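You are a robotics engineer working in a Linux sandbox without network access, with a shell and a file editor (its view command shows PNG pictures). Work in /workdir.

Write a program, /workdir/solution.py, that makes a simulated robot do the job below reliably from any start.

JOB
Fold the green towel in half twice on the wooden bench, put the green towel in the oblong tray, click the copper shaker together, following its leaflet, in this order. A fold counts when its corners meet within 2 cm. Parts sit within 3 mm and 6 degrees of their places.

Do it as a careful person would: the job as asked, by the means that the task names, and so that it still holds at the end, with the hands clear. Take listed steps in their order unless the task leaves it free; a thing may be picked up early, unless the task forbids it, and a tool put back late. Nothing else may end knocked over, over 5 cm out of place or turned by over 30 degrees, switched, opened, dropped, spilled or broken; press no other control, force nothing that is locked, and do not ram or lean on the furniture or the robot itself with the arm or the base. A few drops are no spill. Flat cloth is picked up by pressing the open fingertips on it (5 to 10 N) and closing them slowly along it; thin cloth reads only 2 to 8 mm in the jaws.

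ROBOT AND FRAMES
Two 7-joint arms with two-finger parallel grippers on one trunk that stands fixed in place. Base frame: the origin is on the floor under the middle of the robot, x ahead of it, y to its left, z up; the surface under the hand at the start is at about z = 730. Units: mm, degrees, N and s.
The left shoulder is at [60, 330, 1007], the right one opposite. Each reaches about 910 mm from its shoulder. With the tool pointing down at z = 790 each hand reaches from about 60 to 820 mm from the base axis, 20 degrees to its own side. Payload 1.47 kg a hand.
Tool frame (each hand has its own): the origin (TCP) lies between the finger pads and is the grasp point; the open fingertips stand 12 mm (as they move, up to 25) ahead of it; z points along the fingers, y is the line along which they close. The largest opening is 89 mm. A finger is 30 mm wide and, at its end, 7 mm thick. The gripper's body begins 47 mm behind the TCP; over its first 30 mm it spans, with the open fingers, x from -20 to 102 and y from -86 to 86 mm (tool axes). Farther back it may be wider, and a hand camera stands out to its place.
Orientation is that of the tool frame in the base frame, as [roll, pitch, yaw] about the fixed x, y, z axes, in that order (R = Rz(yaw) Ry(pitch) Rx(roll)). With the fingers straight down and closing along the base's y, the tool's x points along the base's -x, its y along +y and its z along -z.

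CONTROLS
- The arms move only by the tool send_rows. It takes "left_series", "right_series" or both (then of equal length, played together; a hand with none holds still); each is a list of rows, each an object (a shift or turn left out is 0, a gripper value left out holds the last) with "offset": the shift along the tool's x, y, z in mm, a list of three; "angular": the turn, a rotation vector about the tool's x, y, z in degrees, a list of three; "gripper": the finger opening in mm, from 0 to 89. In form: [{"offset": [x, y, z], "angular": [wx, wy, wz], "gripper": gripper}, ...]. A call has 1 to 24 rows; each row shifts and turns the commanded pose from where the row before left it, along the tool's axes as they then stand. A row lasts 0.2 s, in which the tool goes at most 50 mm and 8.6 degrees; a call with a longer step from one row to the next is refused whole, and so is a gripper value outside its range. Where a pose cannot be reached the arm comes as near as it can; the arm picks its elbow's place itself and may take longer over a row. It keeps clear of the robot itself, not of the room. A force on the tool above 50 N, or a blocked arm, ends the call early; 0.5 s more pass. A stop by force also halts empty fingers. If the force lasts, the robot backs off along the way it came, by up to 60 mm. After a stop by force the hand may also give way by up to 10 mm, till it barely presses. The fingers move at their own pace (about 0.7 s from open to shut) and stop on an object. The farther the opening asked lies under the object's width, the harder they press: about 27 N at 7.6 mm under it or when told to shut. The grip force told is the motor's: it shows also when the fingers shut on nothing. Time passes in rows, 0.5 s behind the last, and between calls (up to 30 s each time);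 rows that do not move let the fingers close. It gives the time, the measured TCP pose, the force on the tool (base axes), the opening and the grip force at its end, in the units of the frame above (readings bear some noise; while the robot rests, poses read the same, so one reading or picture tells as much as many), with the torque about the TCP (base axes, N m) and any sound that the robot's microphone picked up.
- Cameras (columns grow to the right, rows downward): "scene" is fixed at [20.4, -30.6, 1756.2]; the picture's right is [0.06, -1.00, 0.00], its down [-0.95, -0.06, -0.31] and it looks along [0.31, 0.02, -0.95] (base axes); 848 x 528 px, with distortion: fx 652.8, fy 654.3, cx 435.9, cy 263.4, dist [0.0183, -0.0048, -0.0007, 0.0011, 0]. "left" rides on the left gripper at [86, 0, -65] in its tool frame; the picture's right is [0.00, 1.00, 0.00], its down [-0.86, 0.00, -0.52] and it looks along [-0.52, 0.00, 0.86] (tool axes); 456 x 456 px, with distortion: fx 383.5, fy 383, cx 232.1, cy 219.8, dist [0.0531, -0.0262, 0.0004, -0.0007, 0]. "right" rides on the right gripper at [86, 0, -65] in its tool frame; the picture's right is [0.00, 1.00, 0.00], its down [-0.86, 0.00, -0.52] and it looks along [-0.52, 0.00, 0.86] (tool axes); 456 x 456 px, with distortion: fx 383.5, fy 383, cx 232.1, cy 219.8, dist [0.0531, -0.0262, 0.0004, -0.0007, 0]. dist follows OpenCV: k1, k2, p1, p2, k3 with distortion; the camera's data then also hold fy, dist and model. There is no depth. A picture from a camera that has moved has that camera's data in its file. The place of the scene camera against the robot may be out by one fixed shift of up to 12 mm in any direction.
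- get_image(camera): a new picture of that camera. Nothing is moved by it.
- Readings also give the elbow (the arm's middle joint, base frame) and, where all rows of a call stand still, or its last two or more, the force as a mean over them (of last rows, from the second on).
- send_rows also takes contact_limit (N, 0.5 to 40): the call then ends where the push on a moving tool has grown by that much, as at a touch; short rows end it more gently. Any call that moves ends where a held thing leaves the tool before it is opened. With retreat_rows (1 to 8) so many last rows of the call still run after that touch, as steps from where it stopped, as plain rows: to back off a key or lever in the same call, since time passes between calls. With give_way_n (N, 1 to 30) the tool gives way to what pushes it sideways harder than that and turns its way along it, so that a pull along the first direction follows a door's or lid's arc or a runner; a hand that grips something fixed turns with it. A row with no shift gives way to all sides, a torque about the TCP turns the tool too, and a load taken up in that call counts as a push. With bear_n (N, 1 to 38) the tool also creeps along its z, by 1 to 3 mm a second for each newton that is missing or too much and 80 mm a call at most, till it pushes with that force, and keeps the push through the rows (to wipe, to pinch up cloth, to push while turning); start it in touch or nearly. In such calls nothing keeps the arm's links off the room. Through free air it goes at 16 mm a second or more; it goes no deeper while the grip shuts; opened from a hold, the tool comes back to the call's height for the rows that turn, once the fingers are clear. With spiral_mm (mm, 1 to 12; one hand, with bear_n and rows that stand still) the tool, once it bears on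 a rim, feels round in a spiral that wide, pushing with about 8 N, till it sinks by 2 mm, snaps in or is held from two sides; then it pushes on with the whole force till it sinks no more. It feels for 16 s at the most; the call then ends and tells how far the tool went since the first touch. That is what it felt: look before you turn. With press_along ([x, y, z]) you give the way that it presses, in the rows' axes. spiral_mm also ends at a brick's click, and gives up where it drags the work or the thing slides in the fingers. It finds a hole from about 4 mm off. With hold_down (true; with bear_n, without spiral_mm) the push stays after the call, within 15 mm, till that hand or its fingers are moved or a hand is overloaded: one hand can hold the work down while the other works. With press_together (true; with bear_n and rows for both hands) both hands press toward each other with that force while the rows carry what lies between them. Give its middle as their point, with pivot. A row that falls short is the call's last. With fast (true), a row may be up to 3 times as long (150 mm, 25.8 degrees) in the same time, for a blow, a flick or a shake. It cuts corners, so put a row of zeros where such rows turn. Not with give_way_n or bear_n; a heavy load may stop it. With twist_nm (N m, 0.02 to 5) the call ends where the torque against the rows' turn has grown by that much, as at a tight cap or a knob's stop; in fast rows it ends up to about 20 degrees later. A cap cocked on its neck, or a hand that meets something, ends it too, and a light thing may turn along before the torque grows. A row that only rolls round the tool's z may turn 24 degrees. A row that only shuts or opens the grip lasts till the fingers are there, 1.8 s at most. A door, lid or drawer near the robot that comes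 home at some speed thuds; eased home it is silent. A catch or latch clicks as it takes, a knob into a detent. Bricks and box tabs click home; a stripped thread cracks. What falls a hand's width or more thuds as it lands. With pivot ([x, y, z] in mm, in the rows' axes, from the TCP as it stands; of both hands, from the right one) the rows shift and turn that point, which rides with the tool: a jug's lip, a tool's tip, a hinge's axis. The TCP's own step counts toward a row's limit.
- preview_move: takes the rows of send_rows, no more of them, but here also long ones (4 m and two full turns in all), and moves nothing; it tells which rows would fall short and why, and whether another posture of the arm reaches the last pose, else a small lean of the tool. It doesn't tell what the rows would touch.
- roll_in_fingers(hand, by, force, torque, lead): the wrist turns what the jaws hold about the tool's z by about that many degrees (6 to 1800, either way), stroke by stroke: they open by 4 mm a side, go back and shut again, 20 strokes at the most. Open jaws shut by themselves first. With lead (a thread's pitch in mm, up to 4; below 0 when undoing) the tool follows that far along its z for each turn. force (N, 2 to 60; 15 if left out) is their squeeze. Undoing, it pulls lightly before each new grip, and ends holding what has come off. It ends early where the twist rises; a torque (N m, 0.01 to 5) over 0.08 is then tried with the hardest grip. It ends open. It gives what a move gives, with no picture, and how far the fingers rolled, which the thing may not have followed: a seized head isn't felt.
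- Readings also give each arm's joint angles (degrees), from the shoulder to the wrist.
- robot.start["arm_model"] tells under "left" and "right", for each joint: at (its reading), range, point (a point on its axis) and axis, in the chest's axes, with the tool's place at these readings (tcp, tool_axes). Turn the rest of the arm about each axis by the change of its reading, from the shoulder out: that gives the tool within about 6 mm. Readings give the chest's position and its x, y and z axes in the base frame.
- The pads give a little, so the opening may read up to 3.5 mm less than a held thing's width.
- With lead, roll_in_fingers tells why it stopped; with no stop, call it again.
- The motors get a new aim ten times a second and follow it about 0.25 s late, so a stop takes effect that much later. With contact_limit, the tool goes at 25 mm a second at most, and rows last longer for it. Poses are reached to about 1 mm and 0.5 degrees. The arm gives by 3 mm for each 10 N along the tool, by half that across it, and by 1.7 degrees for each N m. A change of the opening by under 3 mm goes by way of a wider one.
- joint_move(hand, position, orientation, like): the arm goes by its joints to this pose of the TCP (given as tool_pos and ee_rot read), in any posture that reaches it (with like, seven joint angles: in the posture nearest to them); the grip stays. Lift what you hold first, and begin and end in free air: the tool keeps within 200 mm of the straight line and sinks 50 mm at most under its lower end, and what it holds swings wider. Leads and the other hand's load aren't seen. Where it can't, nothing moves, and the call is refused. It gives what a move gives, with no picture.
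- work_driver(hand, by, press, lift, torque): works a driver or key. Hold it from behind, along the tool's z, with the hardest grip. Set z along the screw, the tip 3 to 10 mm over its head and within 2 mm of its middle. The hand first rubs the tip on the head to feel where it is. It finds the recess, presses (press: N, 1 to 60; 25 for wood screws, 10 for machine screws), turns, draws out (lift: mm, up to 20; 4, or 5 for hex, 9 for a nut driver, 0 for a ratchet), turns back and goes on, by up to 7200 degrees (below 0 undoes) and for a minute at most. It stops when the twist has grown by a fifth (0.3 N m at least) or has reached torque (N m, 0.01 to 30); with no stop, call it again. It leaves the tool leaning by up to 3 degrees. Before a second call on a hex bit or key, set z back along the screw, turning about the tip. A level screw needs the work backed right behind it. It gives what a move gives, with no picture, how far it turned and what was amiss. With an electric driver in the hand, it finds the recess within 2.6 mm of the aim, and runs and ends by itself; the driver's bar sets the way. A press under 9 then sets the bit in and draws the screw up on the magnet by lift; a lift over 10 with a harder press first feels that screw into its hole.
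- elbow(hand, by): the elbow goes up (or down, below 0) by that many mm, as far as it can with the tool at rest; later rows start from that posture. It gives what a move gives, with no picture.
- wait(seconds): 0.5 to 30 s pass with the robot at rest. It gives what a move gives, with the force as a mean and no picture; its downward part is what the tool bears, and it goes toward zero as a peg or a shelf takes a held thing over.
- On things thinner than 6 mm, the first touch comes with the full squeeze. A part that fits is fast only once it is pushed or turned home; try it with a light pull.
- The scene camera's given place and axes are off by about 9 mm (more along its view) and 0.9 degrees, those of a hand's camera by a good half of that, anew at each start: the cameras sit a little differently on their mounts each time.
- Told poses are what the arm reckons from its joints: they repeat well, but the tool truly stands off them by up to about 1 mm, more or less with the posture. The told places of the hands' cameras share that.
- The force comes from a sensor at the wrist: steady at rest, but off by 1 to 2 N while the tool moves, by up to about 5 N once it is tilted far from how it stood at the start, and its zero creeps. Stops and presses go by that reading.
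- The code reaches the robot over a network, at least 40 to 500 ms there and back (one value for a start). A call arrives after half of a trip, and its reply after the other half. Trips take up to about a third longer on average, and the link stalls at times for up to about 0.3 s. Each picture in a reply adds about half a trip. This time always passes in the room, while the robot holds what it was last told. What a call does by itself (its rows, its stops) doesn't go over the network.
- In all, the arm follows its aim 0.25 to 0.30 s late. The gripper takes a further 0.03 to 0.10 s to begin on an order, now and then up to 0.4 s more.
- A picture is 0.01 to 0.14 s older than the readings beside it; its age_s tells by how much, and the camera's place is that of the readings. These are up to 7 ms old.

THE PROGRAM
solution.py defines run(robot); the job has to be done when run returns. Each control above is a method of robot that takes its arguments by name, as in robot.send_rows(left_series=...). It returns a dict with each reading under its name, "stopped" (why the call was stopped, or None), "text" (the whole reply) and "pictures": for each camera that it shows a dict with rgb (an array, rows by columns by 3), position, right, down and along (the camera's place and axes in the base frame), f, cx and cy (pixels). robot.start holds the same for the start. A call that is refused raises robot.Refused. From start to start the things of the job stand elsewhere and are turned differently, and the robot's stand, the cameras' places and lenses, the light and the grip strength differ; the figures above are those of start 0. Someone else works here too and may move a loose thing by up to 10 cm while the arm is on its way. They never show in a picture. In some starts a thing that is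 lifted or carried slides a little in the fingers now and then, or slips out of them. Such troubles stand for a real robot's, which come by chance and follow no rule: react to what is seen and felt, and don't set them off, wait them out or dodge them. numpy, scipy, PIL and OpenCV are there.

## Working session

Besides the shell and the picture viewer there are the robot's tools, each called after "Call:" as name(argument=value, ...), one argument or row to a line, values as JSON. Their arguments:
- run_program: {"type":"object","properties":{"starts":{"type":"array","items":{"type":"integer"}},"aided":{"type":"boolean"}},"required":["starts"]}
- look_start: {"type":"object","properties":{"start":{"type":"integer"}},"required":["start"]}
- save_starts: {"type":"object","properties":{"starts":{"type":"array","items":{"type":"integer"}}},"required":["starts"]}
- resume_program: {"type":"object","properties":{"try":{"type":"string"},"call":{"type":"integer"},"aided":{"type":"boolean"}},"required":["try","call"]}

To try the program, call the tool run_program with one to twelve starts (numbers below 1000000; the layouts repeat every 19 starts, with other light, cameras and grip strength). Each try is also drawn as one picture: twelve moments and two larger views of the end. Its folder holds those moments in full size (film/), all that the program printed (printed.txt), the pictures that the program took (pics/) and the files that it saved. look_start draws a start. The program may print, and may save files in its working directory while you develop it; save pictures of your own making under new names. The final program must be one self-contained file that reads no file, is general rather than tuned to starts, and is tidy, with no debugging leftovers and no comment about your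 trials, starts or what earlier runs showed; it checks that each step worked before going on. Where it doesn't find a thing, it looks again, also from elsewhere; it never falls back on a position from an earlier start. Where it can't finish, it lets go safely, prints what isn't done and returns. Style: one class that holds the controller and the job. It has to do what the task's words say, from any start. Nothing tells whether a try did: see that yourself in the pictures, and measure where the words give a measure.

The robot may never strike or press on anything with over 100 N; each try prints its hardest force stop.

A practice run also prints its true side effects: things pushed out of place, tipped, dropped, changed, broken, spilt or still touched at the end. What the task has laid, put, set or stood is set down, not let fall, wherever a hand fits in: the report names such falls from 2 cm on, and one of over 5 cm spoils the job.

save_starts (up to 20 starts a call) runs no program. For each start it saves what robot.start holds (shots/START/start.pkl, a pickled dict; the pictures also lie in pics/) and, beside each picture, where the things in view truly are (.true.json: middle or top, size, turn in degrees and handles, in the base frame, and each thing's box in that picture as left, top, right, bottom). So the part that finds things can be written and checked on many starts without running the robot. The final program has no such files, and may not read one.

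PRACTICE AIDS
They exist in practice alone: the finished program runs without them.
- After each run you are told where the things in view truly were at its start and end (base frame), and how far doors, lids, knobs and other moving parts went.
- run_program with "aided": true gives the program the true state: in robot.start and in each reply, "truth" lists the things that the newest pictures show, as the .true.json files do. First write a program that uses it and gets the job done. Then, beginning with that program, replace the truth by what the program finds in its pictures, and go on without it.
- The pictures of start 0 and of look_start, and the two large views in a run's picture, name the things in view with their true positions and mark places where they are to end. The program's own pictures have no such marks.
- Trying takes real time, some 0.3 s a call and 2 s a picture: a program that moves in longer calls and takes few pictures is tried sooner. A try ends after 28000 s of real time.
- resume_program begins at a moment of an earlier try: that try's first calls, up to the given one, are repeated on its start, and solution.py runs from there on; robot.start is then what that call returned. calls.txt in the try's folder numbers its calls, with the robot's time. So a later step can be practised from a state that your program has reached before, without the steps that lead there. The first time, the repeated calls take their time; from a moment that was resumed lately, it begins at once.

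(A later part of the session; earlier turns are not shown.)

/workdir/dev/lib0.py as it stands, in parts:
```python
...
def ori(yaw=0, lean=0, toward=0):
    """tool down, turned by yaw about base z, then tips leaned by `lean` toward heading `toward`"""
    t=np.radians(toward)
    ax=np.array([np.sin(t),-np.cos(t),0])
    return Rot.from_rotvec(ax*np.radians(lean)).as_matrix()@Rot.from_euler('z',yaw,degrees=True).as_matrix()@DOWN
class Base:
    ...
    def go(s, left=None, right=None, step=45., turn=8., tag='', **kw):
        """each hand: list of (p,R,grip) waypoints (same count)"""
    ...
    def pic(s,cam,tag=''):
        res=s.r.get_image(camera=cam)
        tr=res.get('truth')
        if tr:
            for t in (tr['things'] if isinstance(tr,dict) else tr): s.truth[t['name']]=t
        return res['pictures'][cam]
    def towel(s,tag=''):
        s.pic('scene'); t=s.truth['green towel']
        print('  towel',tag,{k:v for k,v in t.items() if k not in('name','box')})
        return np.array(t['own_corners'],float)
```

Call:
run_program(
  starts=[14],
  aided=true,
)

```text
start 14: the program ran to its end; ended at 37 s after 29 calls; force stops 0; side effects: none; picture: runs/002_start14/film.png
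truly, at the start (base frame, mm): green towel middle [457.0, 92.0, 731.0], its own corners [[616.0, 305.0, 731.0], [316.0, 311.0, 731.0], [305.0, -112.0, 731.0], [604.0, -117.0, 732.0]], 100% lying open; wooden bench top [549.0, -201.0, 730.0], turned 90.0 degrees; tray top [491.0, 415.0, 734.0], turned -89.0 degrees; shaker boot middle [418.0, -222.0, 739.0], turned -20.0 degrees; shaker tin middle [519.0, -294.0, 774.0], turned 166.0 degrees; strainer middle [425.0, -321.0, 737.0], turned 69.0 degrees; shaker dome middle [523.0, -195.0, 751.0], turned -98.0 degrees; shaker cap middle [303.0, -345.0, 739.0], turned -48.0 degrees; blue box inner wall middle [428.0, -401.0, 731.0], turned to 0.0 degrees (shut 90.0, open 0.0); blue box wall top middle [428.0, -428.0, 731.0], turned to -0.0 degrees (shut 90.0, open 0.0); blue box front wall middle [428.0, -455.0, 731.0], turned to -0.0 degrees (shut 90.0, open 0.0); blue box right front ear middle [313.0, -454.0, 731.0], turned to -0.0 degrees (shut 90.0, open 0.0); blue box left front ear middle [544.0, -454.0, 731.0], turned to -0.0 degrees (shut 90.0, open 0.0); brandy middle [612.0, -380.0, 739.0], turned -90.0 degrees
truly, at the end (base frame, mm): green towel middle [345.0, 95.0, 734.0], its own corners [[355.0, 287.0, 734.0], [334.0, 309.0, 731.0], [305.0, -111.0, 731.0], [339.0, -74.0, 733.0]], 46% lying open; tray top [491.0, 415.0, 734.0], turned -89.0 degrees; shaker boot middle [418.0, -222.0, 739.0], turned -20.0 degrees; shaker tin middle [519.0, -294.0, 774.0], turned 166.0 degrees; strainer middle [425.0, -321.0, 737.0], turned 69.0 degrees; shaker dome middle [523.0, -195.0, 751.0], turned -98.0 degrees; shaker cap middle [303.0, -345.0, 739.0], turned -48.0 degrees; oblong tray middle [491.0, 415.0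, 740.0], turned -89.0 degrees; blue box inner wall middle [428.0, -401.0, 731.0], turned to 0.0 degrees (shut 90.0, open 0.0); blue box wall top middle [428.0, -428.0, 731.0], turned to -0.0 degrees (shut 90.0, open 0.0); shaker leaflet middle [721.0, -86.0, 863.0], turned -90.0 degrees; green shot cup middle [490.0, 630.0, 758.0], turned 90.0 degrees; blue box front wall middle [428.0, -455.0, 731.0], turned to -0.0 degrees (shut 90.0, open 0.0); brandy middle [612.0, -380.0, 739.0], turned -90.0 degrees; yellow shot cup middle [570.0, 630.0, 758.0], turned 90.0 degrees
truly, parts that move: blue box inner wall turns from 90 (shut) to 0 (open) degrees: 0 at the start, 0 to 0 on the way, 0 at the end; blue box wall top turns from 90 (shut) to 0 (open) degrees: -0 at the start, -0 to -0 on the way, -0 at the end; blue box front wall turns from 90 (shut) to 0 (open) degrees: -0 at the start, -0 to -0 on the way, -0 at the end; blue box right front ear turns from 90 (shut) to 0 (open) degrees: -0 at the start, -0 to -0 on the way, -0 at the end; blue box left front ear turns from 90 (shut) to 0 (open) degrees: -0 at the start, -0 to -0 on the way, -0 at the end
[0.1, -25.9, 0.5] w2.8 g28.1 | r [360.8, -76.0, 848.0] [178.5, 0.3, -179.6] F[0.4, 26.1, -0.3] w2.8 g27.8
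      left joints allow a turn about the tool's z of: [10.0, -360.0] / right joints allow a turn about the tool's z of: [310.0, -80.0]
  towel  {'centre': [359.0, 94.0, 761.0], 'corners': [[306.0, -111.0, 731.0], [410.0, -117.0, 732.0], [418.0, 299.0, 731.0], [328.0, 310.0, 731.0]], 'top_z': 835.0, 'own_corners': [[386.0, 279.0, 803.0], [328.0, 310.0, 731.0], [306.0, -111.0, 731.0], [376.0, -79.0, 808.0]], 'lies_open': 0.36}
[arc] t=28.8 stop=None l [331.0, 279.7, 764.9] [-179.4, 0.1, 179.9] F[0.4, -26.6, 0.4] w2.8 g27.4 | r [321.9, -75.0, 768.1] [178.4, 0.3, -179.6] F[0.1, 26.7, -0.1] w2.8 g28.3
      left joints allow a turn about the tool's z of: [10.0, -360.0] / right joints allow a turn about the tool's z of: [300.0, -80.0]
  towel  {'centre': [345.0, 94.0, 735.0], 'corners': [[287.0, -109.0, 739.0], [402.0, -117.0, 744.0], [424.0, 295.0, 731.0], [301.0, 302.0, 731.0]], 'top_z': 754.0, 'own_corners': [[350.0, 270.0, 733.0], [334.0, 309.0, 731.0], [306.0, -112.0, 731.0], [338.0, -86.0, 733.0]], 'lies_open': 0.44}
[open] t=32.8 stop=None l [332.1, 274.4, 765.9] [-178.6, 0.3, 179.8] F[0.3, 0.0, 0.0] w39.7 g0.1 | r [322.3, -66.3, 770.5] [177.0, 0.6, -179.4] F[0.2, 0.0, -0.1] w39.7 g0.1
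      right hand out of reach, approached as far as the arm can: row 1 (row 1: the arm can't take that pose from this posture; short by 0.0 mm and 4.0 degrees) / left joints allow a turn about the tool's z of: [10.0, -360.0] / right joints allow a turn about the tool's z of: [300.0, -80.0]
  towel  {'centre': [345.0, 95.0, 734.0], 'corners': [[291.0, -106.0, 747.0], [401.0, -117.0, 744.0], [424.0, 295.0, 731.0], [302.0, 304.0, 745.0]], 'top_z': 759.0, 'own_corners': [[356.0, 284.0, 734.0], [334.0, 309.0, 731.0], [305.0, -111.0, 731.0], [339.0, -74.0, 733.0]], 'lies_open': 0.46}
[up] t=36.0 stop=None l [329.0, 287.1, 894.8] [179.4, -0.2, -179.6] F[0.5, -0.1, -0.1] w39.7 g0.1 | r [319.2, -96.1, 895.8] [177.1, 0.4, -179.3] F[0.3, -0.2, 0.0] w39.7 g0.0
      left joints allow a turn about the tool's z of: [60.0, -360.0] / right joints allow a turn about the tool's z of: [320.0, -80.0]
  towel  {'centre': [345.0, 95.0, 734.0], 'corners': [[291.0, -106.0, 747.0], [401.0, -117.0, 744.0], [424.0, 295.0, 731.0], [301.0, 304.0, 745.0]], 'top_z': 759.0, 'own_corners': [[355.0, 287.0, 734.0], [334.0, 309.0, 731.0], [305.0, -111.0, 731.0], [339.0, -74.0, 733.0]], 'lies_open': 0.46}
```

```bash
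cd /workdir; ls runs runs/002_start14 runs/002_start14/*/; head -c 9000 runs/002_start14/printed.txt; cat runs/002_start14/calls.txt | head -20 | cut -c1-200
```

```text
runs:
002_start14

runs/002_start14:
calls.txt
film
film.png
pics
printed.txt
solution.py

runs/002_start14/film/:
00_0s.png
01_0s.png
02_5s.png
03_17s.png
04_18s.png
05_21s.png
06_23s.png
07_26s.png
08_29s.png
09_33s.png
10_36s.png
11_37s.png

runs/002_start14/pics/:
000_left.json
000_left.png
000_right.json
000_right.png
000_scene.json
000_scene.png
001_scene.json
001_scene.png
004_left.json
004_left.png
006_right.json
006_right.png
010_left.json
010_left.png
011_right.json
011_right.png
012_scene.json
012_scene.png
014_scene.json
014_scene.png
015_left.json
015_left.png
017_scene.json
017_scene.png
018_left.json
018_left.png
020_scene.json
020_scene.png
021_left.json
021_left.png
023_scene.json
023_scene.png
024_left.json
024_left.png
026_scene.json
026_scene.png
027_left.json
027_left.png
029_scene.json
029_scene.png
030_left.json
030_left.png
031_right.json
031_right.png
dict_keys(['stopped', 'text', 'time_s', 'left_tool_pos', 'left_ee_rot', 'left_force', 'left_moment', 'left_grip_width', 'left_grasp_force', 'left_joint angles', 'left_elbow', 'right_tool_pos', 'right_ee_rot', 'right_force', 'right_moment', 'right_grip_width', 'right_grasp_force', 'right_joint angles', 'right_elbow', 'chest position', 'chest axes', 'truth', 'pictures', 'arm_model']) <class 'list'>
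  towel start {'centre': [457.0, 92.0, 731.0], 'corners': [[305.0, -112.0, 731.0], [604.0, -117.0, 732.0], [616.0, 305.0, 731.0], [316.0, 311.0, 731.0]], 'top_z': 732.0, 'own_corners': [[616.0, 305.0, 731.0], [316.0, 311.0, 731.0], [305.0, -112.0, 731.0], [604.0, -117.0, 732.0]], 'lies_open': 1.0}
[above] t=2.8 stop=None l [602.2, 274.6, 900.1] [179.8, -0.1, 179.9] F[0.6, -0.3, 0.4] w40.0 g0.1 | r [589.3, -87.1, 900.3] [-180.0, -0.2, -180.0] F[0.1, -0.2, -0.1] w40.3 g0.1
      left joints allow a turn about the tool's z of: [0.0, -360.0] / right joints allow a turn about the tool's z of: [310.0, -50.0]
time_s: 2.8
left_tool_pos: [602.2, 274.6, 900.1]
left_ee_rot: [179.8, -0.1, 179.9]
left_force: [0.6, -0.3, 0.4]
left_moment: [0.02, 0.07, 0.01]
left_grip_width: 40.0
left_grasp_force: 0.1
left_joint angles: [9.9, 18.1, -4.5, 105.1, 1.5, 57.1, -175.2]
left_elbow: [198.9, 310.0, 1268.9]
right_tool_pos: [589.3, -87.1, 900.3]
right_ee_rot: [-180.0, -0.2, -180.0]
right_force: [0.1, -0.2, -0.1]
right_moment: [0.02, 0.01, 0.0]
right_grip_width: 40.3
right_grasp_force: 0.1
right_joint angles: [160.8, -38.5, -122.9, 93.1, -34.3, 67.9, -134.2]
right_elbow: [268.0, -356.0, 1218.0]
left joints allow a turn about the tool's z of: [0.0, -360.0]
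right joints allow a turn about the tool's z of: [310.0, -50.0]
chest position: [0.3, 0.0, 1007.1]
chest axes: [[1.0, 0.0002, -0.0001], [-0.0002, 1.0, 0.0], [0.0001, 0.0, 1.0]] dict_keys(['stopped', 'text', 'time_s', 'left_tool_pos', 'left_ee_rot', 'left_force', 'left_moment', 'left_grip_width', 'left_grasp_force', 'left_joint angles', 'left_elbow', 'right_tool_pos', 'right_ee_rot', 'right_force', 'right_moment', 'right_grip_width', 'right_grasp_force', 'right_joint angles', 'right_elbow', "left joints allow a turn about the tool's z of", "right joints allow a turn about the tool's z of", 'chest position', 'chest axes', 'truth', 'pictures']) dict_keys([])
[low] t=5.0 stop=None l [601.4, 274.0, 765.8] [179.9, -0.1, -180.0] F[0.2, 0.0, 0.2] w40.0 g0.1 | r [588.6, -87.3, 765.2] [180.0, 0.0, -180.0] F[0.1, -0.2, -0.1] w40.3 g0.1
      left joints allow a turn about the tool's z of: [40.0, -360.0] / right joints allow a turn about the tool's z of: [310.0, -50.0]
[bear] t=7.4 stop=None l [602.0, 274.0, 755.0] [179.9, 0.0, -180.0] F[-0.2, -0.2, 3.1] w40.0 g0.4 | r [589.7, -86.6, 756.0] [180.0, 0.1, -180.0] F[-0.4, -0.7, 3.5] w40.3 g0.7
      left joints allow a turn about the tool's z of: [40.0, -360.0] / right joints allow a turn about the tool's z of: [310.0, -50.0]
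time_s: 7.4
left_tool_pos: [602.0, 274.0, 755.0]
left_ee_rot: [179.9, 0.0, -180.0]
left_force: [-0.2, -0.2, 3.1]
left_mean force: [0.24, -0.17, 0.95]
left_moment: [0.05, 0.08, 0.01]
left_grip_width: 40.0
left_grasp_force: 0.4
left_joint angles: [4.9, 32.1, 1.1, 110.7, -1.1, 37.3, -173.4]
left_elbow: [258.9, 312.0, 1227.1]
right_tool_pos: [589.7, -86.6, 756.0]
right_ee_rot: [180.0, 0.1, -180.0]
right_force: [-0.4, -0.7, 3.5]
right_mean force: [0.06, -0.19, 1.19]
right_moment: [-0.02, 0.03, 0.01]
right_grip_width: 40.3
right_grasp_force: 0.7
right_joint angles: [165.8, -50.6, -132.5, 97.7, -45.6, 52.9, -127.9]
right_elbow: [311.0, -354.2, 1165.9]
left joints allow a turn about the tool's z of: [40.0, -360.0]
right joints allow a turn about the tool's z of: [310.0, -50.0]
chest position: [0.1, 0.0, 1007.1]
chest axes: [[1.0, 0.0, 0.0002], [0.0, 1.0, 0.0], [-0.0002, 0.0, 1.0]]
[pinch] t=17.2 stop=None l [603.6, 266.5, 755.7] [-179.6, 0.2, 179.7] F[0.1, -7.8, 7.0] w3.7 g8.2 | r [588.7, -78.8, 756.5] [179.3, 0.4, -179.7] F[0.3, 7.2, 7.8] w4.7 g8.3
      left joints allow a turn about the tool's z of: [40.0, -360.0] / right joints allow a turn about the tool's z of: [310.0, -50.0]
  towel pinched {'centre': [462.0, 93.0, 731.0], 'corners': [[311.0, -110.0, 731.0], [604.0, -90.0, 731.0], [618.0, 279.0, 731.0], [325.0, 312.0, 731.0]], 'top_z': 744.0, 'own_corners': [[618.0, 279.0, 731.0], [325.0, 312.0, 731.0], [311.0, -110.0, 731.0], [604.0, -90.0, 731.0]], 'lies_open': 0.98}
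[arc] t=20.4 stop=None l [559.5, 269.2, 837.9] [-179.4, -0.2, 179.5] F[0.0, -17.7, -0.1] w2.5 g27.6 | r [547.3, -79.8, 839.7] [179.1, -0.3, -179.3] F[0.2, 17.7, -0.2] w2.8 g28.0
      left joints allow a turn about the tool's z of: [0.0, -360.0] / right joints allow a turn about the tool's z of: [310.0, -60.0]
  towel  {'centre': [450.0, 92.0, 757.0], 'corners': [[307.0, -111.0, 731.0], [563.0, -84.0, 800.0], [577.0, 270.0, 811.0], [326.0, 311.0, 731.0]], 'top_z': 826.0, 'own_corners': [[576.0, 270.0, 797.0], [326.0, 311.0, 731.0], [307.0, -111.0, 731.0], [563.0, -84.0, 800.0]], 'lies_open': 0.85}
[arc] t=23.2 stop=None l [464.1, 273.6, 874.9] [-179.5, -0.1, 179.6] F[0.2, -21.1, 0.2] w2.5 g28.0 | r [453.7, -77.7, 876.8] [179.0, 0.1, -179.6] F[0.3, 20.7, -0.6] w2.8 g27.8
      left joints allow a turn about the tool's z of: [0.0, -350.0] / right joints allow a turn about the tool's z of: [320.0, -70.0]
  towel  {'centre': [411.0, 93.0, 775.0], 'corners': [[306.0, -111.0, 731.0], [433.0, -123.0, 760.0], [481.0, 274.0, 848.0], [327.0, 311.0, 731.0]], 'top_z': 863.0, 'own_corners': [[480.0, 275.0, 833.0], [327.0, 311.0, 731.0], [306.0, -111.0, 731.0], [469.0, -81.0, 837.0]], 'lies_open': 0.54}
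[arc] t=26.0 stop=None l [369.7, 278.4, 844.7] [-179.4, 0.0, 180.0] F[0.1, -25.9, 0.5] w2.8 g28.1 | r [360.8, -76.0, 848.0] [178.5, 0.3, -179.6] F[0.4, 26.1, -0.3] w2.8 g27.8
      left joints allow a turn about the tool's z of: [10.0, -360.0] / right joints allow a turn about the tool's z of: [310.0, -80.0]
  towel  {'centre': [359.0, 94.0, 761.0], 'corners': [[306.0, -111.0, 731.0], [410.0, -117.0, 732.0], [418.0, 299.0, 731.0], [328.0, 310.0, 731.0]], 'top_z': 835.0, 'own_corners': [[386.0, 279.0, 803.0], [328.0, 310.0, 731.0], [306.0, -111.0, 731.0], [376.0, -79.0, 808.0]], 'lies_open': 0.36}
[arc] t=28.8 stop=None l [331.0, 279.7, 764.9] [-179.4, 0.1, 179.9] F[0.4, -26.6, 0.4] w2.8 g27.4 | r [321.9, -75.0, 768.1] [178.4, 0.3, -179.6] F[0.1, 26.7, -0.1] w2.8 g28.3
      left joints allow a turn about the tool's z of: [10.0, -360.0] / right joints allow a turn about the tool's z of: [300.0, -80.0]
  towel  {'centre': [345.0, 94.0, 735.0], 'corners': [[287.0, -109.0, 739.0], [402.0, -117.0, 744.0], [424.0, 295.0, 731.0], [301.0, 302.0, 731.0]], 'top_z': 754.0, 'own_corners': [[350.0, 270.0, 733.0], [334.0, 309.0, 731.0], [306.0, -112.0, 731.0], [338.0, -86.0, 733.0]], 'lies_open': 0.44}
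[open] t=32.8 stop=None l [332.1, 274.4, 765.9] [-178.6, 0.3, 179.8] F[0.3, 0.0, 0.0] w39.7 g0.1 | r [322.3, -66.3, 770.5] [177.0, 0.6, -179.4] F[0.2, 0.0, -0.1] w39.7 g0.1
      right hand out of reach, approached as far as the arm can: row 1 (row 1: the arm can't take that pose from this posture; short by 0.0 mm and 4.0 degrees) / left joints allow a turn about the tool's z of: [10.0, -360.0] / right joints allow a turn about the tool's z of: [300.0, -80.0]
  towel  {'centre': [345.0, 95.0, 734.0], 'corners': [[291.0, -106.0, 747.0], [401.0, -117.0, 744.0], [424.0, 295.0, 731.0], [302.0, 304.0, 745.0]], 'top_z': 759.0, 'own_corners': [[356.0, 284.0, 734.0], [334.0, 309.0, 731.0], [305.0, -111.0, 731.0], [339.0, -74.0, 733.0]], 'lies_open': 0.46}
[up] t=36.0 stop=None l [329.0, 287.1, 894.8] [179.4, -0.2, -179.6] F[0.5, -0.1, -0.1] w39.7 g0.1 | r [319.2, -96.1, 895.8] [177.1, 0.4, -179.3] F[0.3, -0.2, 0.0] w39.7 g0.0
      left joints allow a turn about the tool's z of: [60.0, -360.0] / right joints allow a turn about the tool's z of: [320.0, -80.0]
  towel  {'centre': [345.0, 95.0, 734.0], 'corners': [[291.0, -106.0, 747.0], [401.0, -117.0, 744.0], [424.0, 295.0, 731.0], [301.0, 304.0, 745.0]], 'top_z': 759.0, 'own_corners': [[355.0, 287.0, 734.0], [334.0, 309.0, 731.0], [305.0, -111.0, 731.0], [339.0, -74.0, 733.0]], 'lies_open': 0.46}
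1 0.2 s get_image
2 2.8 s send_rows
3 5.0 s send_rows
4 5.2 s get_image
5 5.6 s get_image
6 7.4 s send_rows
7 17.2 s send_rows
8 17.4 s get_image
9 17.8 s get_image
10 18.2 s get_image
11 20.4 s send_rows
12 20.6 s get_image
13 21.1 s get_image
14 23.2 s send_rows
15 23.4 s get_image
16 23.8 s get_image
17 26.0 s send_rows
18 26.2 s get_image
19 26.6 s get_image
20 28.8 s send_rows
```

View /workdir/runs/002_start14/film.png

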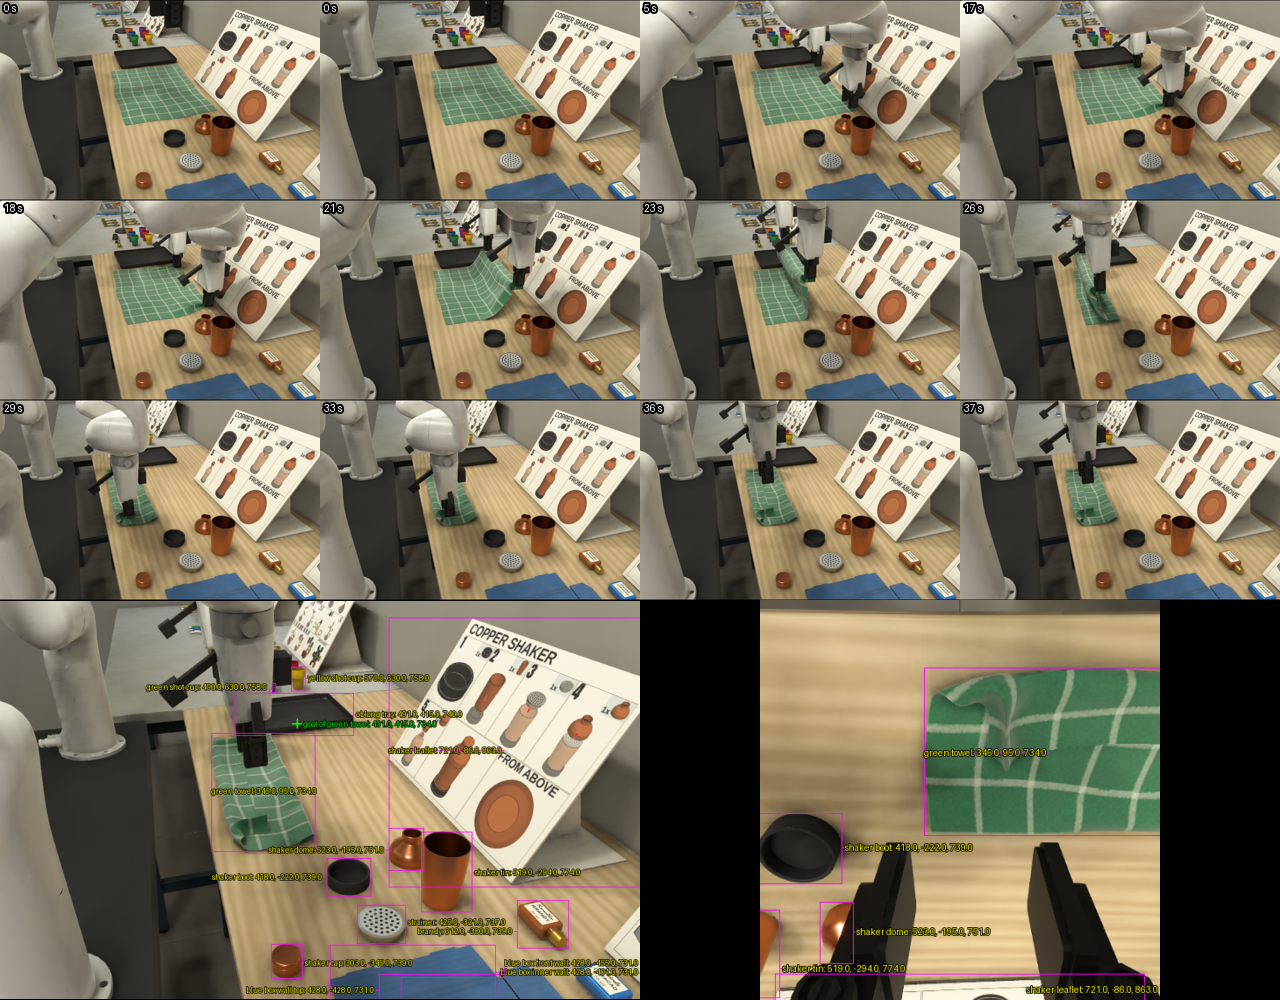

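```bash
cd /workdir; cat > dev/mont.py <<'EOF'
import sys,glob,cv2,numpy as np,os
# usage: mont.py out cols width [crop x0,y0,x1,y1|-] files...
out,cols,w,crop=sys.argv[1],int(sys.argv[2]),int(sys.argv[3]),sys.argv[4]
ims=[]
for f in sys.argv[5:]:
    im=cv2.imread(f)
    if crop!='-' and 'scene' in f:
        x0,y0,x1,y1=map(int,crop.split(',')); im=im[y0:y1,x0:x1]
    im=cv2.resize(im,(w,int(im.shape[0]*w/im.shape[1])),interpolation=cv2.INTER_AREA if w<im.shape[1] else cv2.INTER_CUBIC)
    cv2.putText(im,os.path.basename(f)[:-4],(4,14),0,.45,(0,255,255),1); ims.append(im)
h=max(i.shape[0] for i in ims)
ims=[cv2.copyMakeBorder(i,0,h-i.shape[0],0,0,0) for i in ims]
while len(ims)%cols: ims.append(np.zeros_like(ims[0]))
cv2.imwrite(out,np.vstack([np.hstack(ims[k:k+cols]) for k in range(0,len(ims),cols)]))
EOF
python3 dev/mont.py my/a.png 4 380 - runs/002_start14/pics/0{04,10,15,18,21,24,27,30}_left.png
```

```text
(no output)
```

View /workdir/my/a.png

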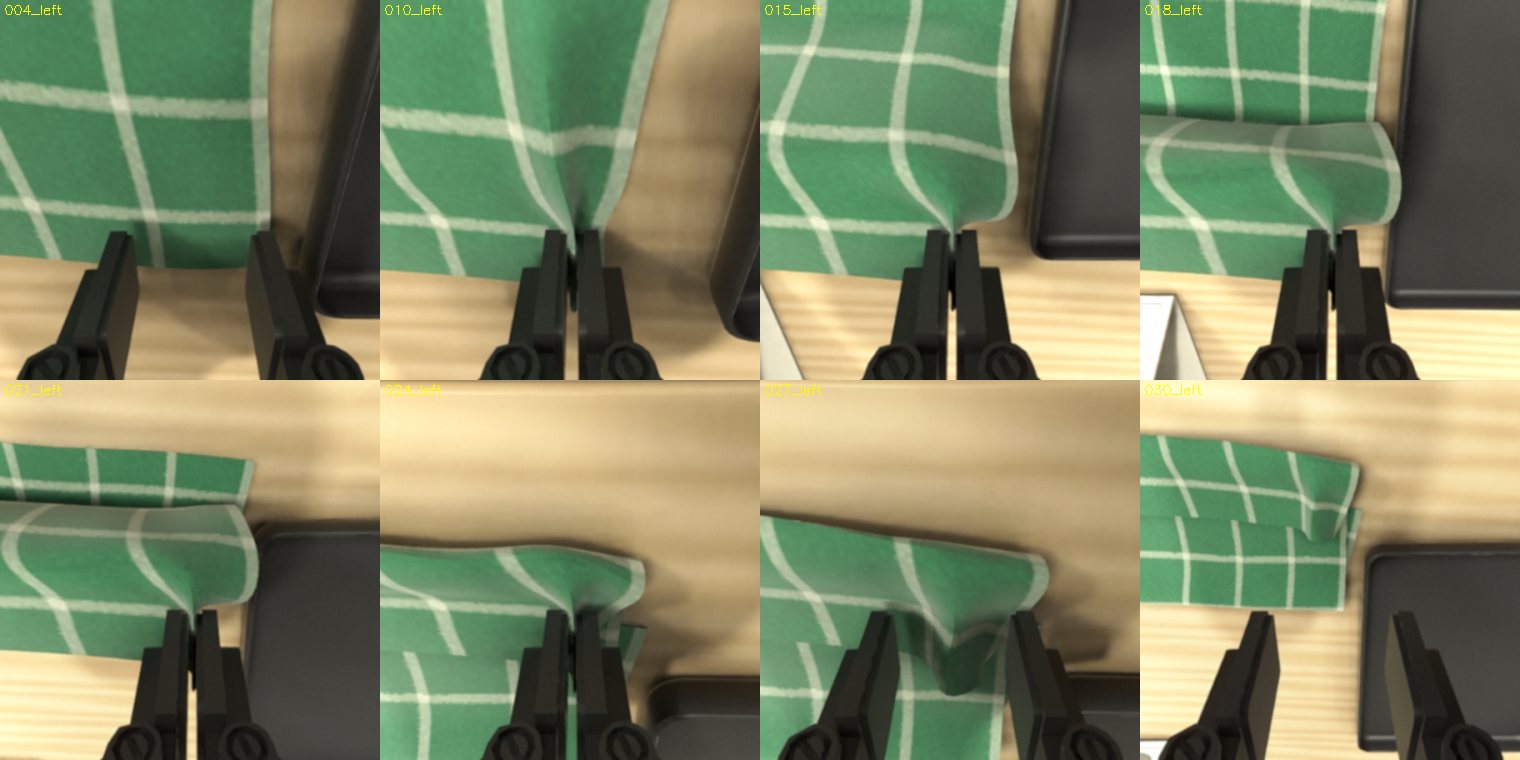

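```bash
cd /workdir/dev; sed -i 's/if not l.startswith((.left_.,.right_.,.chest.,.time_s.))\]/if not l.startswith(("left_","right_","chest","time_s","left joints","right joints"))]/' lib0.py
sed -i "s/print(f\"\[{tag}\] t={L\['time_s'\]}/print(f\"[{tag}] T={time.time()-s.t0:.0f} t={L['time_s']}/" lib0.py
cat > e2.py <<'EOF'
def run(robot):
    s=Base(robot)
    C=np.array(s.truth['green towel']['own_corners'])
    c=C.mean(0)
    pick=lambda sx,sy: C[np.argmax((C[:,0]-c[0])*sx+(C[:,1]-c[1])*sy)]
    FL,FR,NL,NR=pick(1,1),pick(1,-1),pick(-1,1),pick(-1,-1)
    G=32
    il,ir=5,-4   # outer pad inside the edge
    gl=FL+[-il-G/2,-30,0]; gr=FR+[-ir-G/2,30,0]
    up=lambda p,z:np.array([p[0],p[1],z])
    RL,RR=ori(90),ori(-90)
    s.go(left=[(up(gl-[40,0,0],900),RL,G),(up(gl,800),RL,G),(up(gl,760),RL,G)],right=[(up(gr-[40,0,0],900),RR,G),(up(gr,800),RR,G),(up(gr,760),RR,G)],tag='above')
    s.pic('left'); s.pic('right')
    res=s.go(left=[(None,None,G)]*6,right=[(None,None,G)]*6,bear_n=7,tag='bear')
    W=lambda h:[(s.cmd[h][0]+[-(G-g)/2,0,0],None,g) for g in (28,24,20,16,12,8,4,0,0)]
    res=s.go(left=W('left'),right=W('right'),bear_n=7,tag='pinch')
    s.pic('left'); s.pic('right'); s.towel('pinched')
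    al,ar=s.cmd['left'][0].copy(),s.cmd['right'][0].copy()
    tl=NL+[il+G,-30,0]; tr=NR+[ir+G,30,0]
    def arc(a,b,f,yaw):
        th=np.pi*f
        p=(a+b)/2+(a-b)/2*np.cos(th); p[2]=731+105*np.sin(th)**1.3+14*f
        R=ori(yaw,35*np.clip(2*f-1,0,1),0)
        return (p-25*R[:,2],R)
    for fs in ([.08,.16,.25,.33,.42,.5],[.58,.67,.75],[.83,.92,.9999]):
        s.go(left=[arc(al,tl,f,90) for f in fs],right=[arc(ar,tr,f,-90) for f in fs],step=20,tag='arc')
        s.towel()
    s.pic('left'); s.pic('right')
    s.go(left=[(None,None,24)],right=[(None,None,24)],tag='open')
    s.towel(); s.pic('left')
    W=lambda h:[(s.cmd[h][0]+[-35,0,8],None),(s.cmd[h][0]+[-45,0,40],None)]
    s.go(left=W('left'),right=W('right'),step=10,tag='out')
    s.go(left=[(up(tl,900),RL)],right=[(up(tr,900),RR)],tag='up')
    s.towel(); s.pic('left'); s.pic('right')
EOF
cat lib0.py e2.py > ../solution.py
```

```text
(no output)
```

Call:
run_program(
  starts=[14,1],
  aided=true,
)

```text
start 14: the program ran to its end; ended at 28 s after 24 calls; force stops 0; side effects: none; picture: runs/003_start14/film.png
truly, at the start (base frame, mm): green towel middle [457.0, 92.0, 731.0], its own corners [[616.0, 305.0, 731.0], [316.0, 311.0, 731.0], [305.0, -112.0, 731.0], [604.0, -117.0, 732.0]], 100% lying open; wooden bench top [549.0, -201.0, 730.0], turned 90.0 degrees; tray top [491.0, 415.0, 734.0], turned -89.0 degrees; shaker boot middle [418.0, -222.0, 739.0], turned -20.0 degrees; shaker tin middle [519.0, -294.0, 774.0], turned 166.0 degrees; strainer middle [425.0, -321.0, 737.0], turned 69.0 degrees; shaker dome middle [523.0, -195.0, 751.0], turned -98.0 degrees; shaker cap middle [303.0, -345.0, 739.0], turned -48.0 degrees; blue box inner wall middle [428.0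, -401.0, 731.0], turned to 0.0 degrees (shut 90.0, open 0.0); blue box wall top middle [428.0, -428.0, 731.0], turned to -0.0 degrees (shut 90.0, open 0.0); blue box front wall middle [428.0, -455.0, 731.0], turned to -0.0 degrees (shut 90.0, open 0.0); blue box right front ear middle [313.0, -454.0, 731.0], turned to -0.0 degrees (shut 90.0, open 0.0); blue box left front ear middle [544.0, -454.0, 731.0], turned to -0.0 degrees (shut 90.0, open 0.0); brandy middle [612.0, -380.0, 739.0], turned -90.0 degrees
truly, at the end (base frame, mm): green towel middle [408.0, 75.0, 734.0], its own corners [[595.0, 179.0, 731.0], [342.0, 308.0, 731.0], [290.0, -112.0, 731.0], [311.0, -108.0, 750.0]], 64% lying open; tray top [491.0, 415.0, 734.0], turned -89.0 degrees; shaker boot middle [418.0, -222.0, 739.0], turned -20.0 degrees; shaker tin middle [519.0, -294.0, 774.0], turned 166.0 degrees; strainer middle [425.0, -321.0, 737.0], turned 69.0 degrees; shaker dome middle [523.0, -195.0, 751.0], turned -98.0 degrees; shaker cap middle [303.0, -345.0, 739.0], turned -48.0 degrees; oblong tray middle [491.0, 415.0, 740.0], turned -89.0 degrees; blue box inner wall middle [428.0, -401.0, 731.0], turned to 0.0 degrees (shut 90.0, open 0.0); shaker leaflet middle [721.0, -86.0, 863.0], turned -90.0 degrees; blue box wall top middle [428.0, -428.0, 731.0], turned to -0.0 degrees (shut 90.0, open 0.0); blue box front wall middle [428.0, -455.0, 731.0], turned to -0.0 degrees (shut 90.0, open 0.0); brandy middle [612.0, -380.0, 739.0], turned -90.0 degrees; yellow shot cup middle [570.0, 630.0, 758.0], turned 90.0 degrees
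truly, parts that move: blue box inner wall turns from 90 (shut) to 0 (open) degrees: 0 at the start, 0 to 0 on the way, 0 at the end; blue box wall top turns from 90 (shut) to 0 (open) degrees: -0 at the start, -0 to -0 on the way, -0 at the end; blue box front wall turns from 90 (shut) to 0 (open) degrees: -0 at the start, -0 to -0 on the way, -0 at the end; blue box right front ear turns from 90 (shut) to 0 (open) degrees: -0 at the start, -0 to -0 on the way, -0 at the end; blue box left front ear turns from 90 (shut) to 0 (open) degrees: -0 at the start, -0 to -0 on the way, -0 at the end
towel  {'centre': [438.0, 77.0, 745.0], 'corners': [[291.0, -112.0, 731.0], [455.0, -133.0, 752.0], [629.0, 224.0, 731.0], [341.0, 308.0, 731.0]], 'top_z': 854.0, 'own_corners': [[629.0, 224.0, 731.0], [341.0, 308.0, 731.0], [291.0, -112.0, 731.0], [462.0, -109.0, 842.0]], 'lies_open': 0.77}
[arc] T=45 t=16.1 stop=None l [376.8, 280.4, 828.8] [-162.9, 0.0, -90.0] F[0.6, -0.1, 0.3] w0.0 g2.1 | r [357.9, -83.2, 828.6] [162.8, -0.2, 90.4] F[0.5, -0.7, 0.1] w2.5 g28.4
  towel  {'centre': [416.0, 76.0, 742.0], 'corners': [[291.0, -112.0, 731.0], [438.0, -133.0, 731.0], [607.0, 186.0, 731.0], [342.0, 308.0, 731.0]], 'top_z': 820.0, 'own_corners': [[607.0, 186.0, 731.0], [342.0, 308.0, 731.0], [291.0, -112.0, 731.0], [372.0, -108.0, 811.0]], 'lies_open': 0.67}
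[arc] T=58 t=19.0 stop=None l [335.4, 281.5, 762.5] [-145.3, 0.0, -90.1] F[0.3, -0.5, -0.1] w0.0 g2.2 | r [315.5, -83.5, 761.8] [145.2, 0.1, 90.3] F[0.6, -1.5, 0.2] w2.5 g28.2
  towel  {'centre': [408.0, 75.0, 735.0], 'corners': [[292.0, -112.0, 731.0], [439.0, -133.0, 731.0], [595.0, 179.0, 731.0], [342.0, 308.0, 731.0]], 'top_z': 757.0, 'own_corners': [[595.0, 179.0, 731.0], [342.0, 308.0, 731.0], [292.0, -112.0, 731.0], [334.0, -109.0, 748.0]], 'lies_open': 0.64}
[open] T=69 t=21.4 stop=None l [335.6, 281.3, 762.7] [-145.4, 0.1, -90.1] F[0.4, 0.1, 0.4] w23.9 g0.1 | r [316.0, -83.4, 762.1] [145.2, 0.0, 90.2] F[0.7, -1.8, 1.0] w23.2 g0.2
  towel  {'centre': [408.0, 75.0, 735.0], 'corners': [[291.0, -112.0, 731.0], [438.0, -133.0, 731.0], [595.0, 179.0, 731.0], [341.0, 308.0, 731.0]], 'top_z': 757.0, 'own_corners': [[595.0, 179.0, 731.0], [341.0, 308.0, 731.0], [291.0, -112.0, 731.0], [323.0, -111.0, 752.0]], 'lies_open': 0.64}
[out] T=81 t=24.9 stop=None l [297.7, 281.7, 780.6] [-145.5, 0.1, -90.1] F[0.4, 0.1, 0.0] w23.9 g0.0 | r [275.9, -83.4, 786.8] [145.2, 0.0, 90.3] F[0.7, -1.7, 0.4] w23.6 g0.0
      left hand out of reach, approached as far as the arm can: row 6 (row 6: the arm would meet the robot's body; short by 6.0 mm and 0.0 degrees)
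[up] T=83 t=26.9 stop=None l [358.2, 282.0, 874.7] [179.6, -0.1, -90.1] F[0.6, 0.5, -0.4] w23.9 g0.1 | r [335.2, -83.0, 880.7] [-179.7, -0.1, 90.2] F[0.2, 0.0, 0.2] w23.6 g0.0
  towel  {'centre': [408.0, 75.0, 734.0], 'corners': [[290.0, -112.0, 731.0], [437.0, -133.0, 731.0], [595.0, 179.0, 731.0], [342.0, 308.0, 731.0]], 'top_z': 757.0, 'own_corners': [[595.0, 179.0, 731.0], [342.0, 308.0, 731.0], [290.0, -112.0, 731.0], [311.0, -108.0, 750.0]], 'lies_open': 0.64}

start 1: the program ran to its end; ended at 28 s after 24 calls; force stops 0; side effects: none; picture: runs/003_start1/film.png
truly, at the start (base frame, mm): green towel middle [537.0, 39.0, 731.0], its own corners [[690.0, 255.0, 731.0], [390.0, 253.0, 731.0], [390.0, -170.0, 731.0], [690.0, -166.0, 732.0]], 100% lying open; wooden bench top [649.0, -251.0, 730.0], turned 90.0 degrees; tray top [541.0, 354.0, 734.0], turned -89.0 degrees; shaker boot middle [499.0, -354.0, 739.0], turned -81.0 degrees; shaker tin middle [654.0, -279.0, 774.0], turned 81.0 degrees; strainer middle [495.0, -266.0, 737.0], turned -4.0 degrees; shaker dome middle [405.0, -267.0, 751.0], turned -80.0 degrees; shaker cap middle [381.0, -362.0, 739.0], turned -176.0 degrees; blue box inner wall middle [528.0, -451.0, 731.0], turned to 0.0 degrees (shut 90.0, open 0.0); blue box wall top middle [528.0, -478.0, 731.0], turned to -0.0 degrees (shut 90.0, open 0.0); blue box front wall middle [528.0, -505.0, 731.0], turned to -0.0 degrees (shut 90.0, open 0.0); blue box right front ear middle [413.0, -504.0, 731.0], turned to -0.0 degrees (shut 90.0, open 0.0); brandy middle [712.0, -429.0, 739.0], turned -90.0 degrees; blue box left front ear middle [644.0, -504.0, 731.0], turned to -0.0 degrees (shut 90.0, open 0.0);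 oblong tray middle [541.0, 354.0, 740.0], turned -89.0 degrees; curacao middle [712.0, -534.0, 739.0], turned -90.0 degrees
truly, at the end (base frame, mm): green towel middle [480.0, 9.0, 733.0], its own corners [[566.0, 218.0, 733.0], [421.0, 237.0, 731.0], [338.0, -178.0, 731.0], [387.0, -157.0, 746.0]], 65% lying open; tray top [541.0, 354.0, 734.0], turned -89.0 degrees; shaker boot middle [499.0, -354.0, 739.0], turned -81.0 degrees; shaker tin middle [654.0, -279.0, 774.0], turned 81.0 degrees; strainer middle [495.0, -266.0, 737.0], turned -4.0 degrees; shaker dome middle [405.0, -267.0, 751.0], turned -80.0 degrees; shaker cap middle [381.0, -362.0, 739.0], turned -176.0 degrees; oblong tray middle [541.0, 354.0, 740.0], turned -89.0 degrees; blue box inner wall middle [528.0, -451.0, 731.0], turned to 0.0 degrees (shut 90.0, open 0.0); blue box wall top middle [528.0, -478.0, 731.0], turned to -0.0 degrees (shut 90.0, open 0.0); blue box right front ear middle [413.0, -504.0, 731.0], turned to -0.0 degrees (shut 90.0, open 0.0); shaker leaflet middle [823.0, -158.0, 863.0], turned -86.0 degrees; blue box front wall middle [528.0, -505.0, 731.0], turned to -0.0 degrees (shut 90.0, open 0.0); green shot cup middle [590.0, 580.0, 758.0], turned 90.0 degrees; brandy middle [712.0, -429.0, 739.0], turned -90.0 degrees
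truly, parts that move: blue box inner wall turns from 90 (shut) to 0 (open) degrees: 0 at the start, 0 to 0 on the way, 0 at the end; blue box wall top turns from 90 (shut) to 0 (open) degrees: -0 at the start, -0 to -0 on the way, -0 at the end; blue box front wall turns from 90 (shut) to 0 (open) degrees: -0 at the start, -0 to -0 on the way, -0 at the end; blue box right front ear turns from 90 (shut) to 0 (open) degrees: -0 at the start, -0 to -0 on the way, -0 at the end; blue box left front ear turns from 90 (shut) to 0 (open) degrees: -0 at the start, -0 to -0 on the way, -0 at the end
 1.2] w2.9 g12.2
      stopped in row 8 (left hand): the held thing left the tool; the commanded pose is now the measured one
  towel  {'centre': [530.0, 28.0, 739.0], 'corners': [[381.0, -173.0, 731.0], [623.0, -162.0, 810.0], [644.0, 229.0, 736.0], [404.0, 249.0, 731.0]], 'top_z': 822.0, 'own_corners': [[604.0, 232.0, 731.0], [404.0, 249.0, 731.0], [381.0, -173.0, 731.0], [623.0, -162.0, 810.0]], 'lies_open': 0.86}
[arc] T=46 t=16.7 stop=None l [453.8, 222.4, 830.9] [-162.7, 0.0, -90.0] F[-0.4, -0.1, -0.2] w0.0 g22.4 | r [446.9, -138.0, 830.0] [162.4, -0.2, 90.1] F[0.0, 0.9, -0.9] w2.9 g12.3
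  towel  {'centre': [490.0, 12.0, 742.0], 'corners': [[342.0, -175.0, 731.0], [498.0, -209.0, 740.0], [626.0, 191.0, 736.0], [421.0, 241.0, 731.0]], 'top_z': 822.0, 'own_corners': [[563.0, 221.0, 733.0], [421.0, 241.0, 731.0], [342.0, -175.0, 731.0], [461.0, -164.0, 812.0]], 'lies_open': 0.67}
[arc] T=55 t=18.9 stop=None l [412.6, 222.6, 764.4] [-145.2, -0.3, -90.2] F[-0.6, -0.5, -0.4] w0.0 g22.8 | r [403.9, -139.1, 763.3] [144.9, 0.2, 90.1] F[-0.4, 1.1, -1.4] w2.9 g12.2
  towel  {'centre': [480.0, 9.0, 734.0], 'corners': [[338.0, -178.0, 731.0], [496.0, -214.0, 735.0], [608.0, 186.0, 760.0], [421.0, 237.0, 731.0]], 'top_z': 763.0, 'own_corners': [[565.0, 216.0, 733.0], [421.0, 237.0, 731.0], [338.0, -178.0, 731.0], [422.0, -166.0, 749.0]], 'lies_open': 0.64}
[open] T=64 t=20.9 stop=None l [413.0, 222.5, 764.7] [-145.2, -0.1, -90.1] F[-0.6, -0.3, -0.3] w24.0 g0.0 | r [404.1, -139.0, 763.4] [144.9, 0.0, 90.0] F[-0.3, 1.0, -1.7] w23.7 g0.1
  towel  {'centre': [480.0, 9.0, 734.0], 'corners': [[338.0, -178.0, 731.0], [497.0, -214.0, 734.0], [610.0, 186.0, 756.0], [421.0, 237.0, 731.0]], 'top_z': 762.0, 'own_corners': [[566.0, 218.0, 733.0], [421.0, 237.0, 731.0], [338.0, -178.0, 731.0], [408.0, -159.0, 762.0]], 'lies_open': 0.65}
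[out] T=73 t=23.9 stop=None l [368.0, 223.1, 804.0] [-145.1, -0.1, -90.1] F[-0.5, -0.3, -0.3] w24.0 g0.1 | r [358.5, -139.4, 803.2] [144.9, 0.1, 90.0] F[-0.6, 1.2, -1.8] w23.7 g0.1
[up] T=75 t=26.5 stop=None l [427.1, 222.7, 898.5] [-179.9, 0.2, -89.9] F[-0.2, -0.2, 0.4] w24.0 g0.0 | r [418.5, -138.7, 898.0] [180.0, -0.1, 90.0] F[0.0, 0.0, -0.1] w23.7 g0.0
  towel  {'centre': [480.0, 9.0, 733.0], 'corners': [[338.0, -178.0, 731.0], [497.0, -214.0, 734.0], [610.0, 186.0, 756.0], [421.0, 237.0, 731.0]], 'top_z': 761.0, 'own_corners': [[566.0, 218.0, 733.0], [421.0, 237.0, 731.0], [338.0, -178.0, 731.0], [387.0, -157.0, 746.0]], 'lies_open': 0.65}
```

```bash
cd /workdir; ls runs
```

```text
002_start14
003_start1
003_start14
```

```bash
cd /workdir; for s in 14 1; do head -8 runs/003_start$s/printed.txt | cut -c1-260; done; python3 dev/mont.py my/a.png 5 320 250,100,600,450 $(ls runs/003_start14/pics/*_left.png | sed -n 2,3p) $(ls runs/003_start14/pics/*_right.png | tail -n +2) $(ls runs/003_start14/pics/*_scene.png | tail -n 4)  $(ls runs/003_start1/pics/*_left.png | sed -n 2,3p) $(ls runs/003_start1/pics/*_right.png | tail -n +2) $(ls runs/003_start1/pics/*_scene.png | tail -n 4)
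```

```text
[above] T=4 t=4.1 stop=None l [594.7, 275.3, 759.7] [-179.9, 0.0, -90.1] F[0.2, 0.0, 0.1] w31.6 g0.1 | r [592.6, -86.6, 759.7] [-179.8, 0.1, 89.9] F[0.1, 0.1, 0.1] w31.6 g0.0
[bear] T=11 t=6.8 stop=None l [596.9, 274.7, 755.5] [-179.8, 0.1, -90.0] F[-1.5, 0.2, 7.9] w31.9 g0.7 | r [593.2, -86.3, 755.7] [-179.8, 0.0, 89.9] F[-1.2, 0.1, 7.9] w31.9 g1.5
[pinch] T=20 t=9.4 stop=None l [582.0, 274.4, 755.1] [-179.6, 0.1, -90.0] F[1.9, -0.1, 6.4] w0.0 g2.2 | r [578.9, -86.5, 755.9] [179.8, -0.1, 89.7] F[1.3, -0.5, 6.9] w2.5 g27.7
  towel pinched {'centre': [461.0, 92.0, 731.0], 'corners': [[311.0, -112.0, 731.0], [587.0, -111.0, 735.0], [618.0, 299.0, 731.0], [323.0, 311.0, 731.0]], 'top_z': 746.0, 'own_corners': [[618.0, 299.0, 731.0], [323.0, 311.0, 731.0], [311.0, -112.0, 731.0], [5
[arc] T=36 t=13.6 stop=None l [464.4, 277.6, 863.8] [179.8, 0.0, -90.0] F[0.2, 0.0, -0.2] w0.0 g1.8 | r [453.4, -84.8, 863.5] [-179.8, 0.0, 90.3] F[0.1, -0.1, 0.2] w2.5 g27.8
  towel  {'centre': [438.0, 77.0, 745.0], 'corners': [[291.0, -112.0, 731.0], [455.0, -133.0, 752.0], [629.0, 224.0, 731.0], [341.0, 308.0, 731.0]], 'top_z': 854.0, 'own_corners': [[629.0, 224.0, 731.0], [341.0, 308.0, 731.0], [291.0, -112.0, 731.0], [462.0, -
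[arc] T=45 t=16.1 stop=None l [376.8, 280.4, 828.8] [-162.9, 0.0, -90.0] F[0.6, -0.1, 0.3] w0.0 g2.1 | r [357.9, -83.2, 828.6] [162.8, -0.2, 90.4] F[0.5, -0.7, 0.1] w2.5 g28.4
  towel  {'centre': [416.0, 76.0, 742.0], 'corners': [[291.0, -112.0, 731.0], [438.0, -133.0, 731.0], [607.0, 186.0, 731.0], [342.0, 308.0, 731.0]], 'top_z': 820.0, 'own_corners': [[607.0, 186.0, 731.0], [342.0, 308.0, 731.0], [291.0, -112.0, 731.0], [372.0, -
[above] T=5 t=4.7 stop=None l [669.0, 224.3, 760.1] [180.0, -0.2, -90.0] F[-0.1, 0.0, 0.0] w31.7 g0.0 | r [678.0, -135.7, 760.8] [179.9, 0.1, 90.2] F[0.1, 0.1, 0.0] w32.0 g0.0
[bear] T=11 t=7.2 stop=None l [670.1, 223.9, 756.5] [-179.8, -0.2, -90.0] F[-1.8, 0.2, 6.9] w32.0 g0.2 | r [679.0, -135.5, 756.1] [179.9, 0.0, 90.2] F[-1.0, -0.3, 7.4] w32.3 g1.4
[pinch] T=19 t=9.8 stop=None l [656.3, 223.3, 756.5] [-179.4, 0.0, -89.9] F[1.6, -1.0, 6.7] w3.2 g3.2 | r [664.7, -135.0, 756.0] [179.5, -0.2, 90.1] F[1.6, 1.3, 6.2] w2.9 g12.1
  towel pinched {'centre': [540.0, 39.0, 731.0], 'corners': [[395.0, 252.0, 731.0], [398.0, -171.0, 731.0], [673.0, -160.0, 735.0], [668.0, 249.0, 742.0]], 'top_z': 747.0, 'own_corners': [[668.0, 249.0, 742.0], [395.0, 252.0, 731.0], [398.0, -171.0, 731.0], [6
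[arc] T=33 t=12.8 stop=stopped in row 8 (left hand): the held thing left the tool; the commanded pose is now the measured one l [608.9, 225.1, 831.2] [179.7, 0.1, -89.9] F[-1.1, 0.1, 1.1] w0.0 g22.5 | r [614.5, -137.8, 832.4] [-179.5, 0.2, 90.0] F[-0.5, -0.1, 
      stopped in row 8 (left hand): the held thing left the tool; the commanded pose is now the measured one
  towel  {'centre': [530.0, 28.0, 739.0], 'corners': [[381.0, -173.0, 731.0], [623.0, -162.0, 810.0], [644.0, 229.0, 736.0], [404.0, 249.0, 731.0]], 'top_z': 822.0, 'own_corners': [[604.0, 232.0, 731.0], [404.0, 249.0, 731.0], [381.0, -173.0, 731.0], [623.0, -
[arc] T=46 t=16.7 stop=None l [453.8, 222.4, 830.9] [-162.7, 0.0, -90.0] F[-0.4, -0.1, -0.2] w0.0 g22.4 | r [446.9, -138.0, 830.0] [162.4, -0.2, 90.1] F[0.0, 0.9, -0.9] w2.9 g12.3
```

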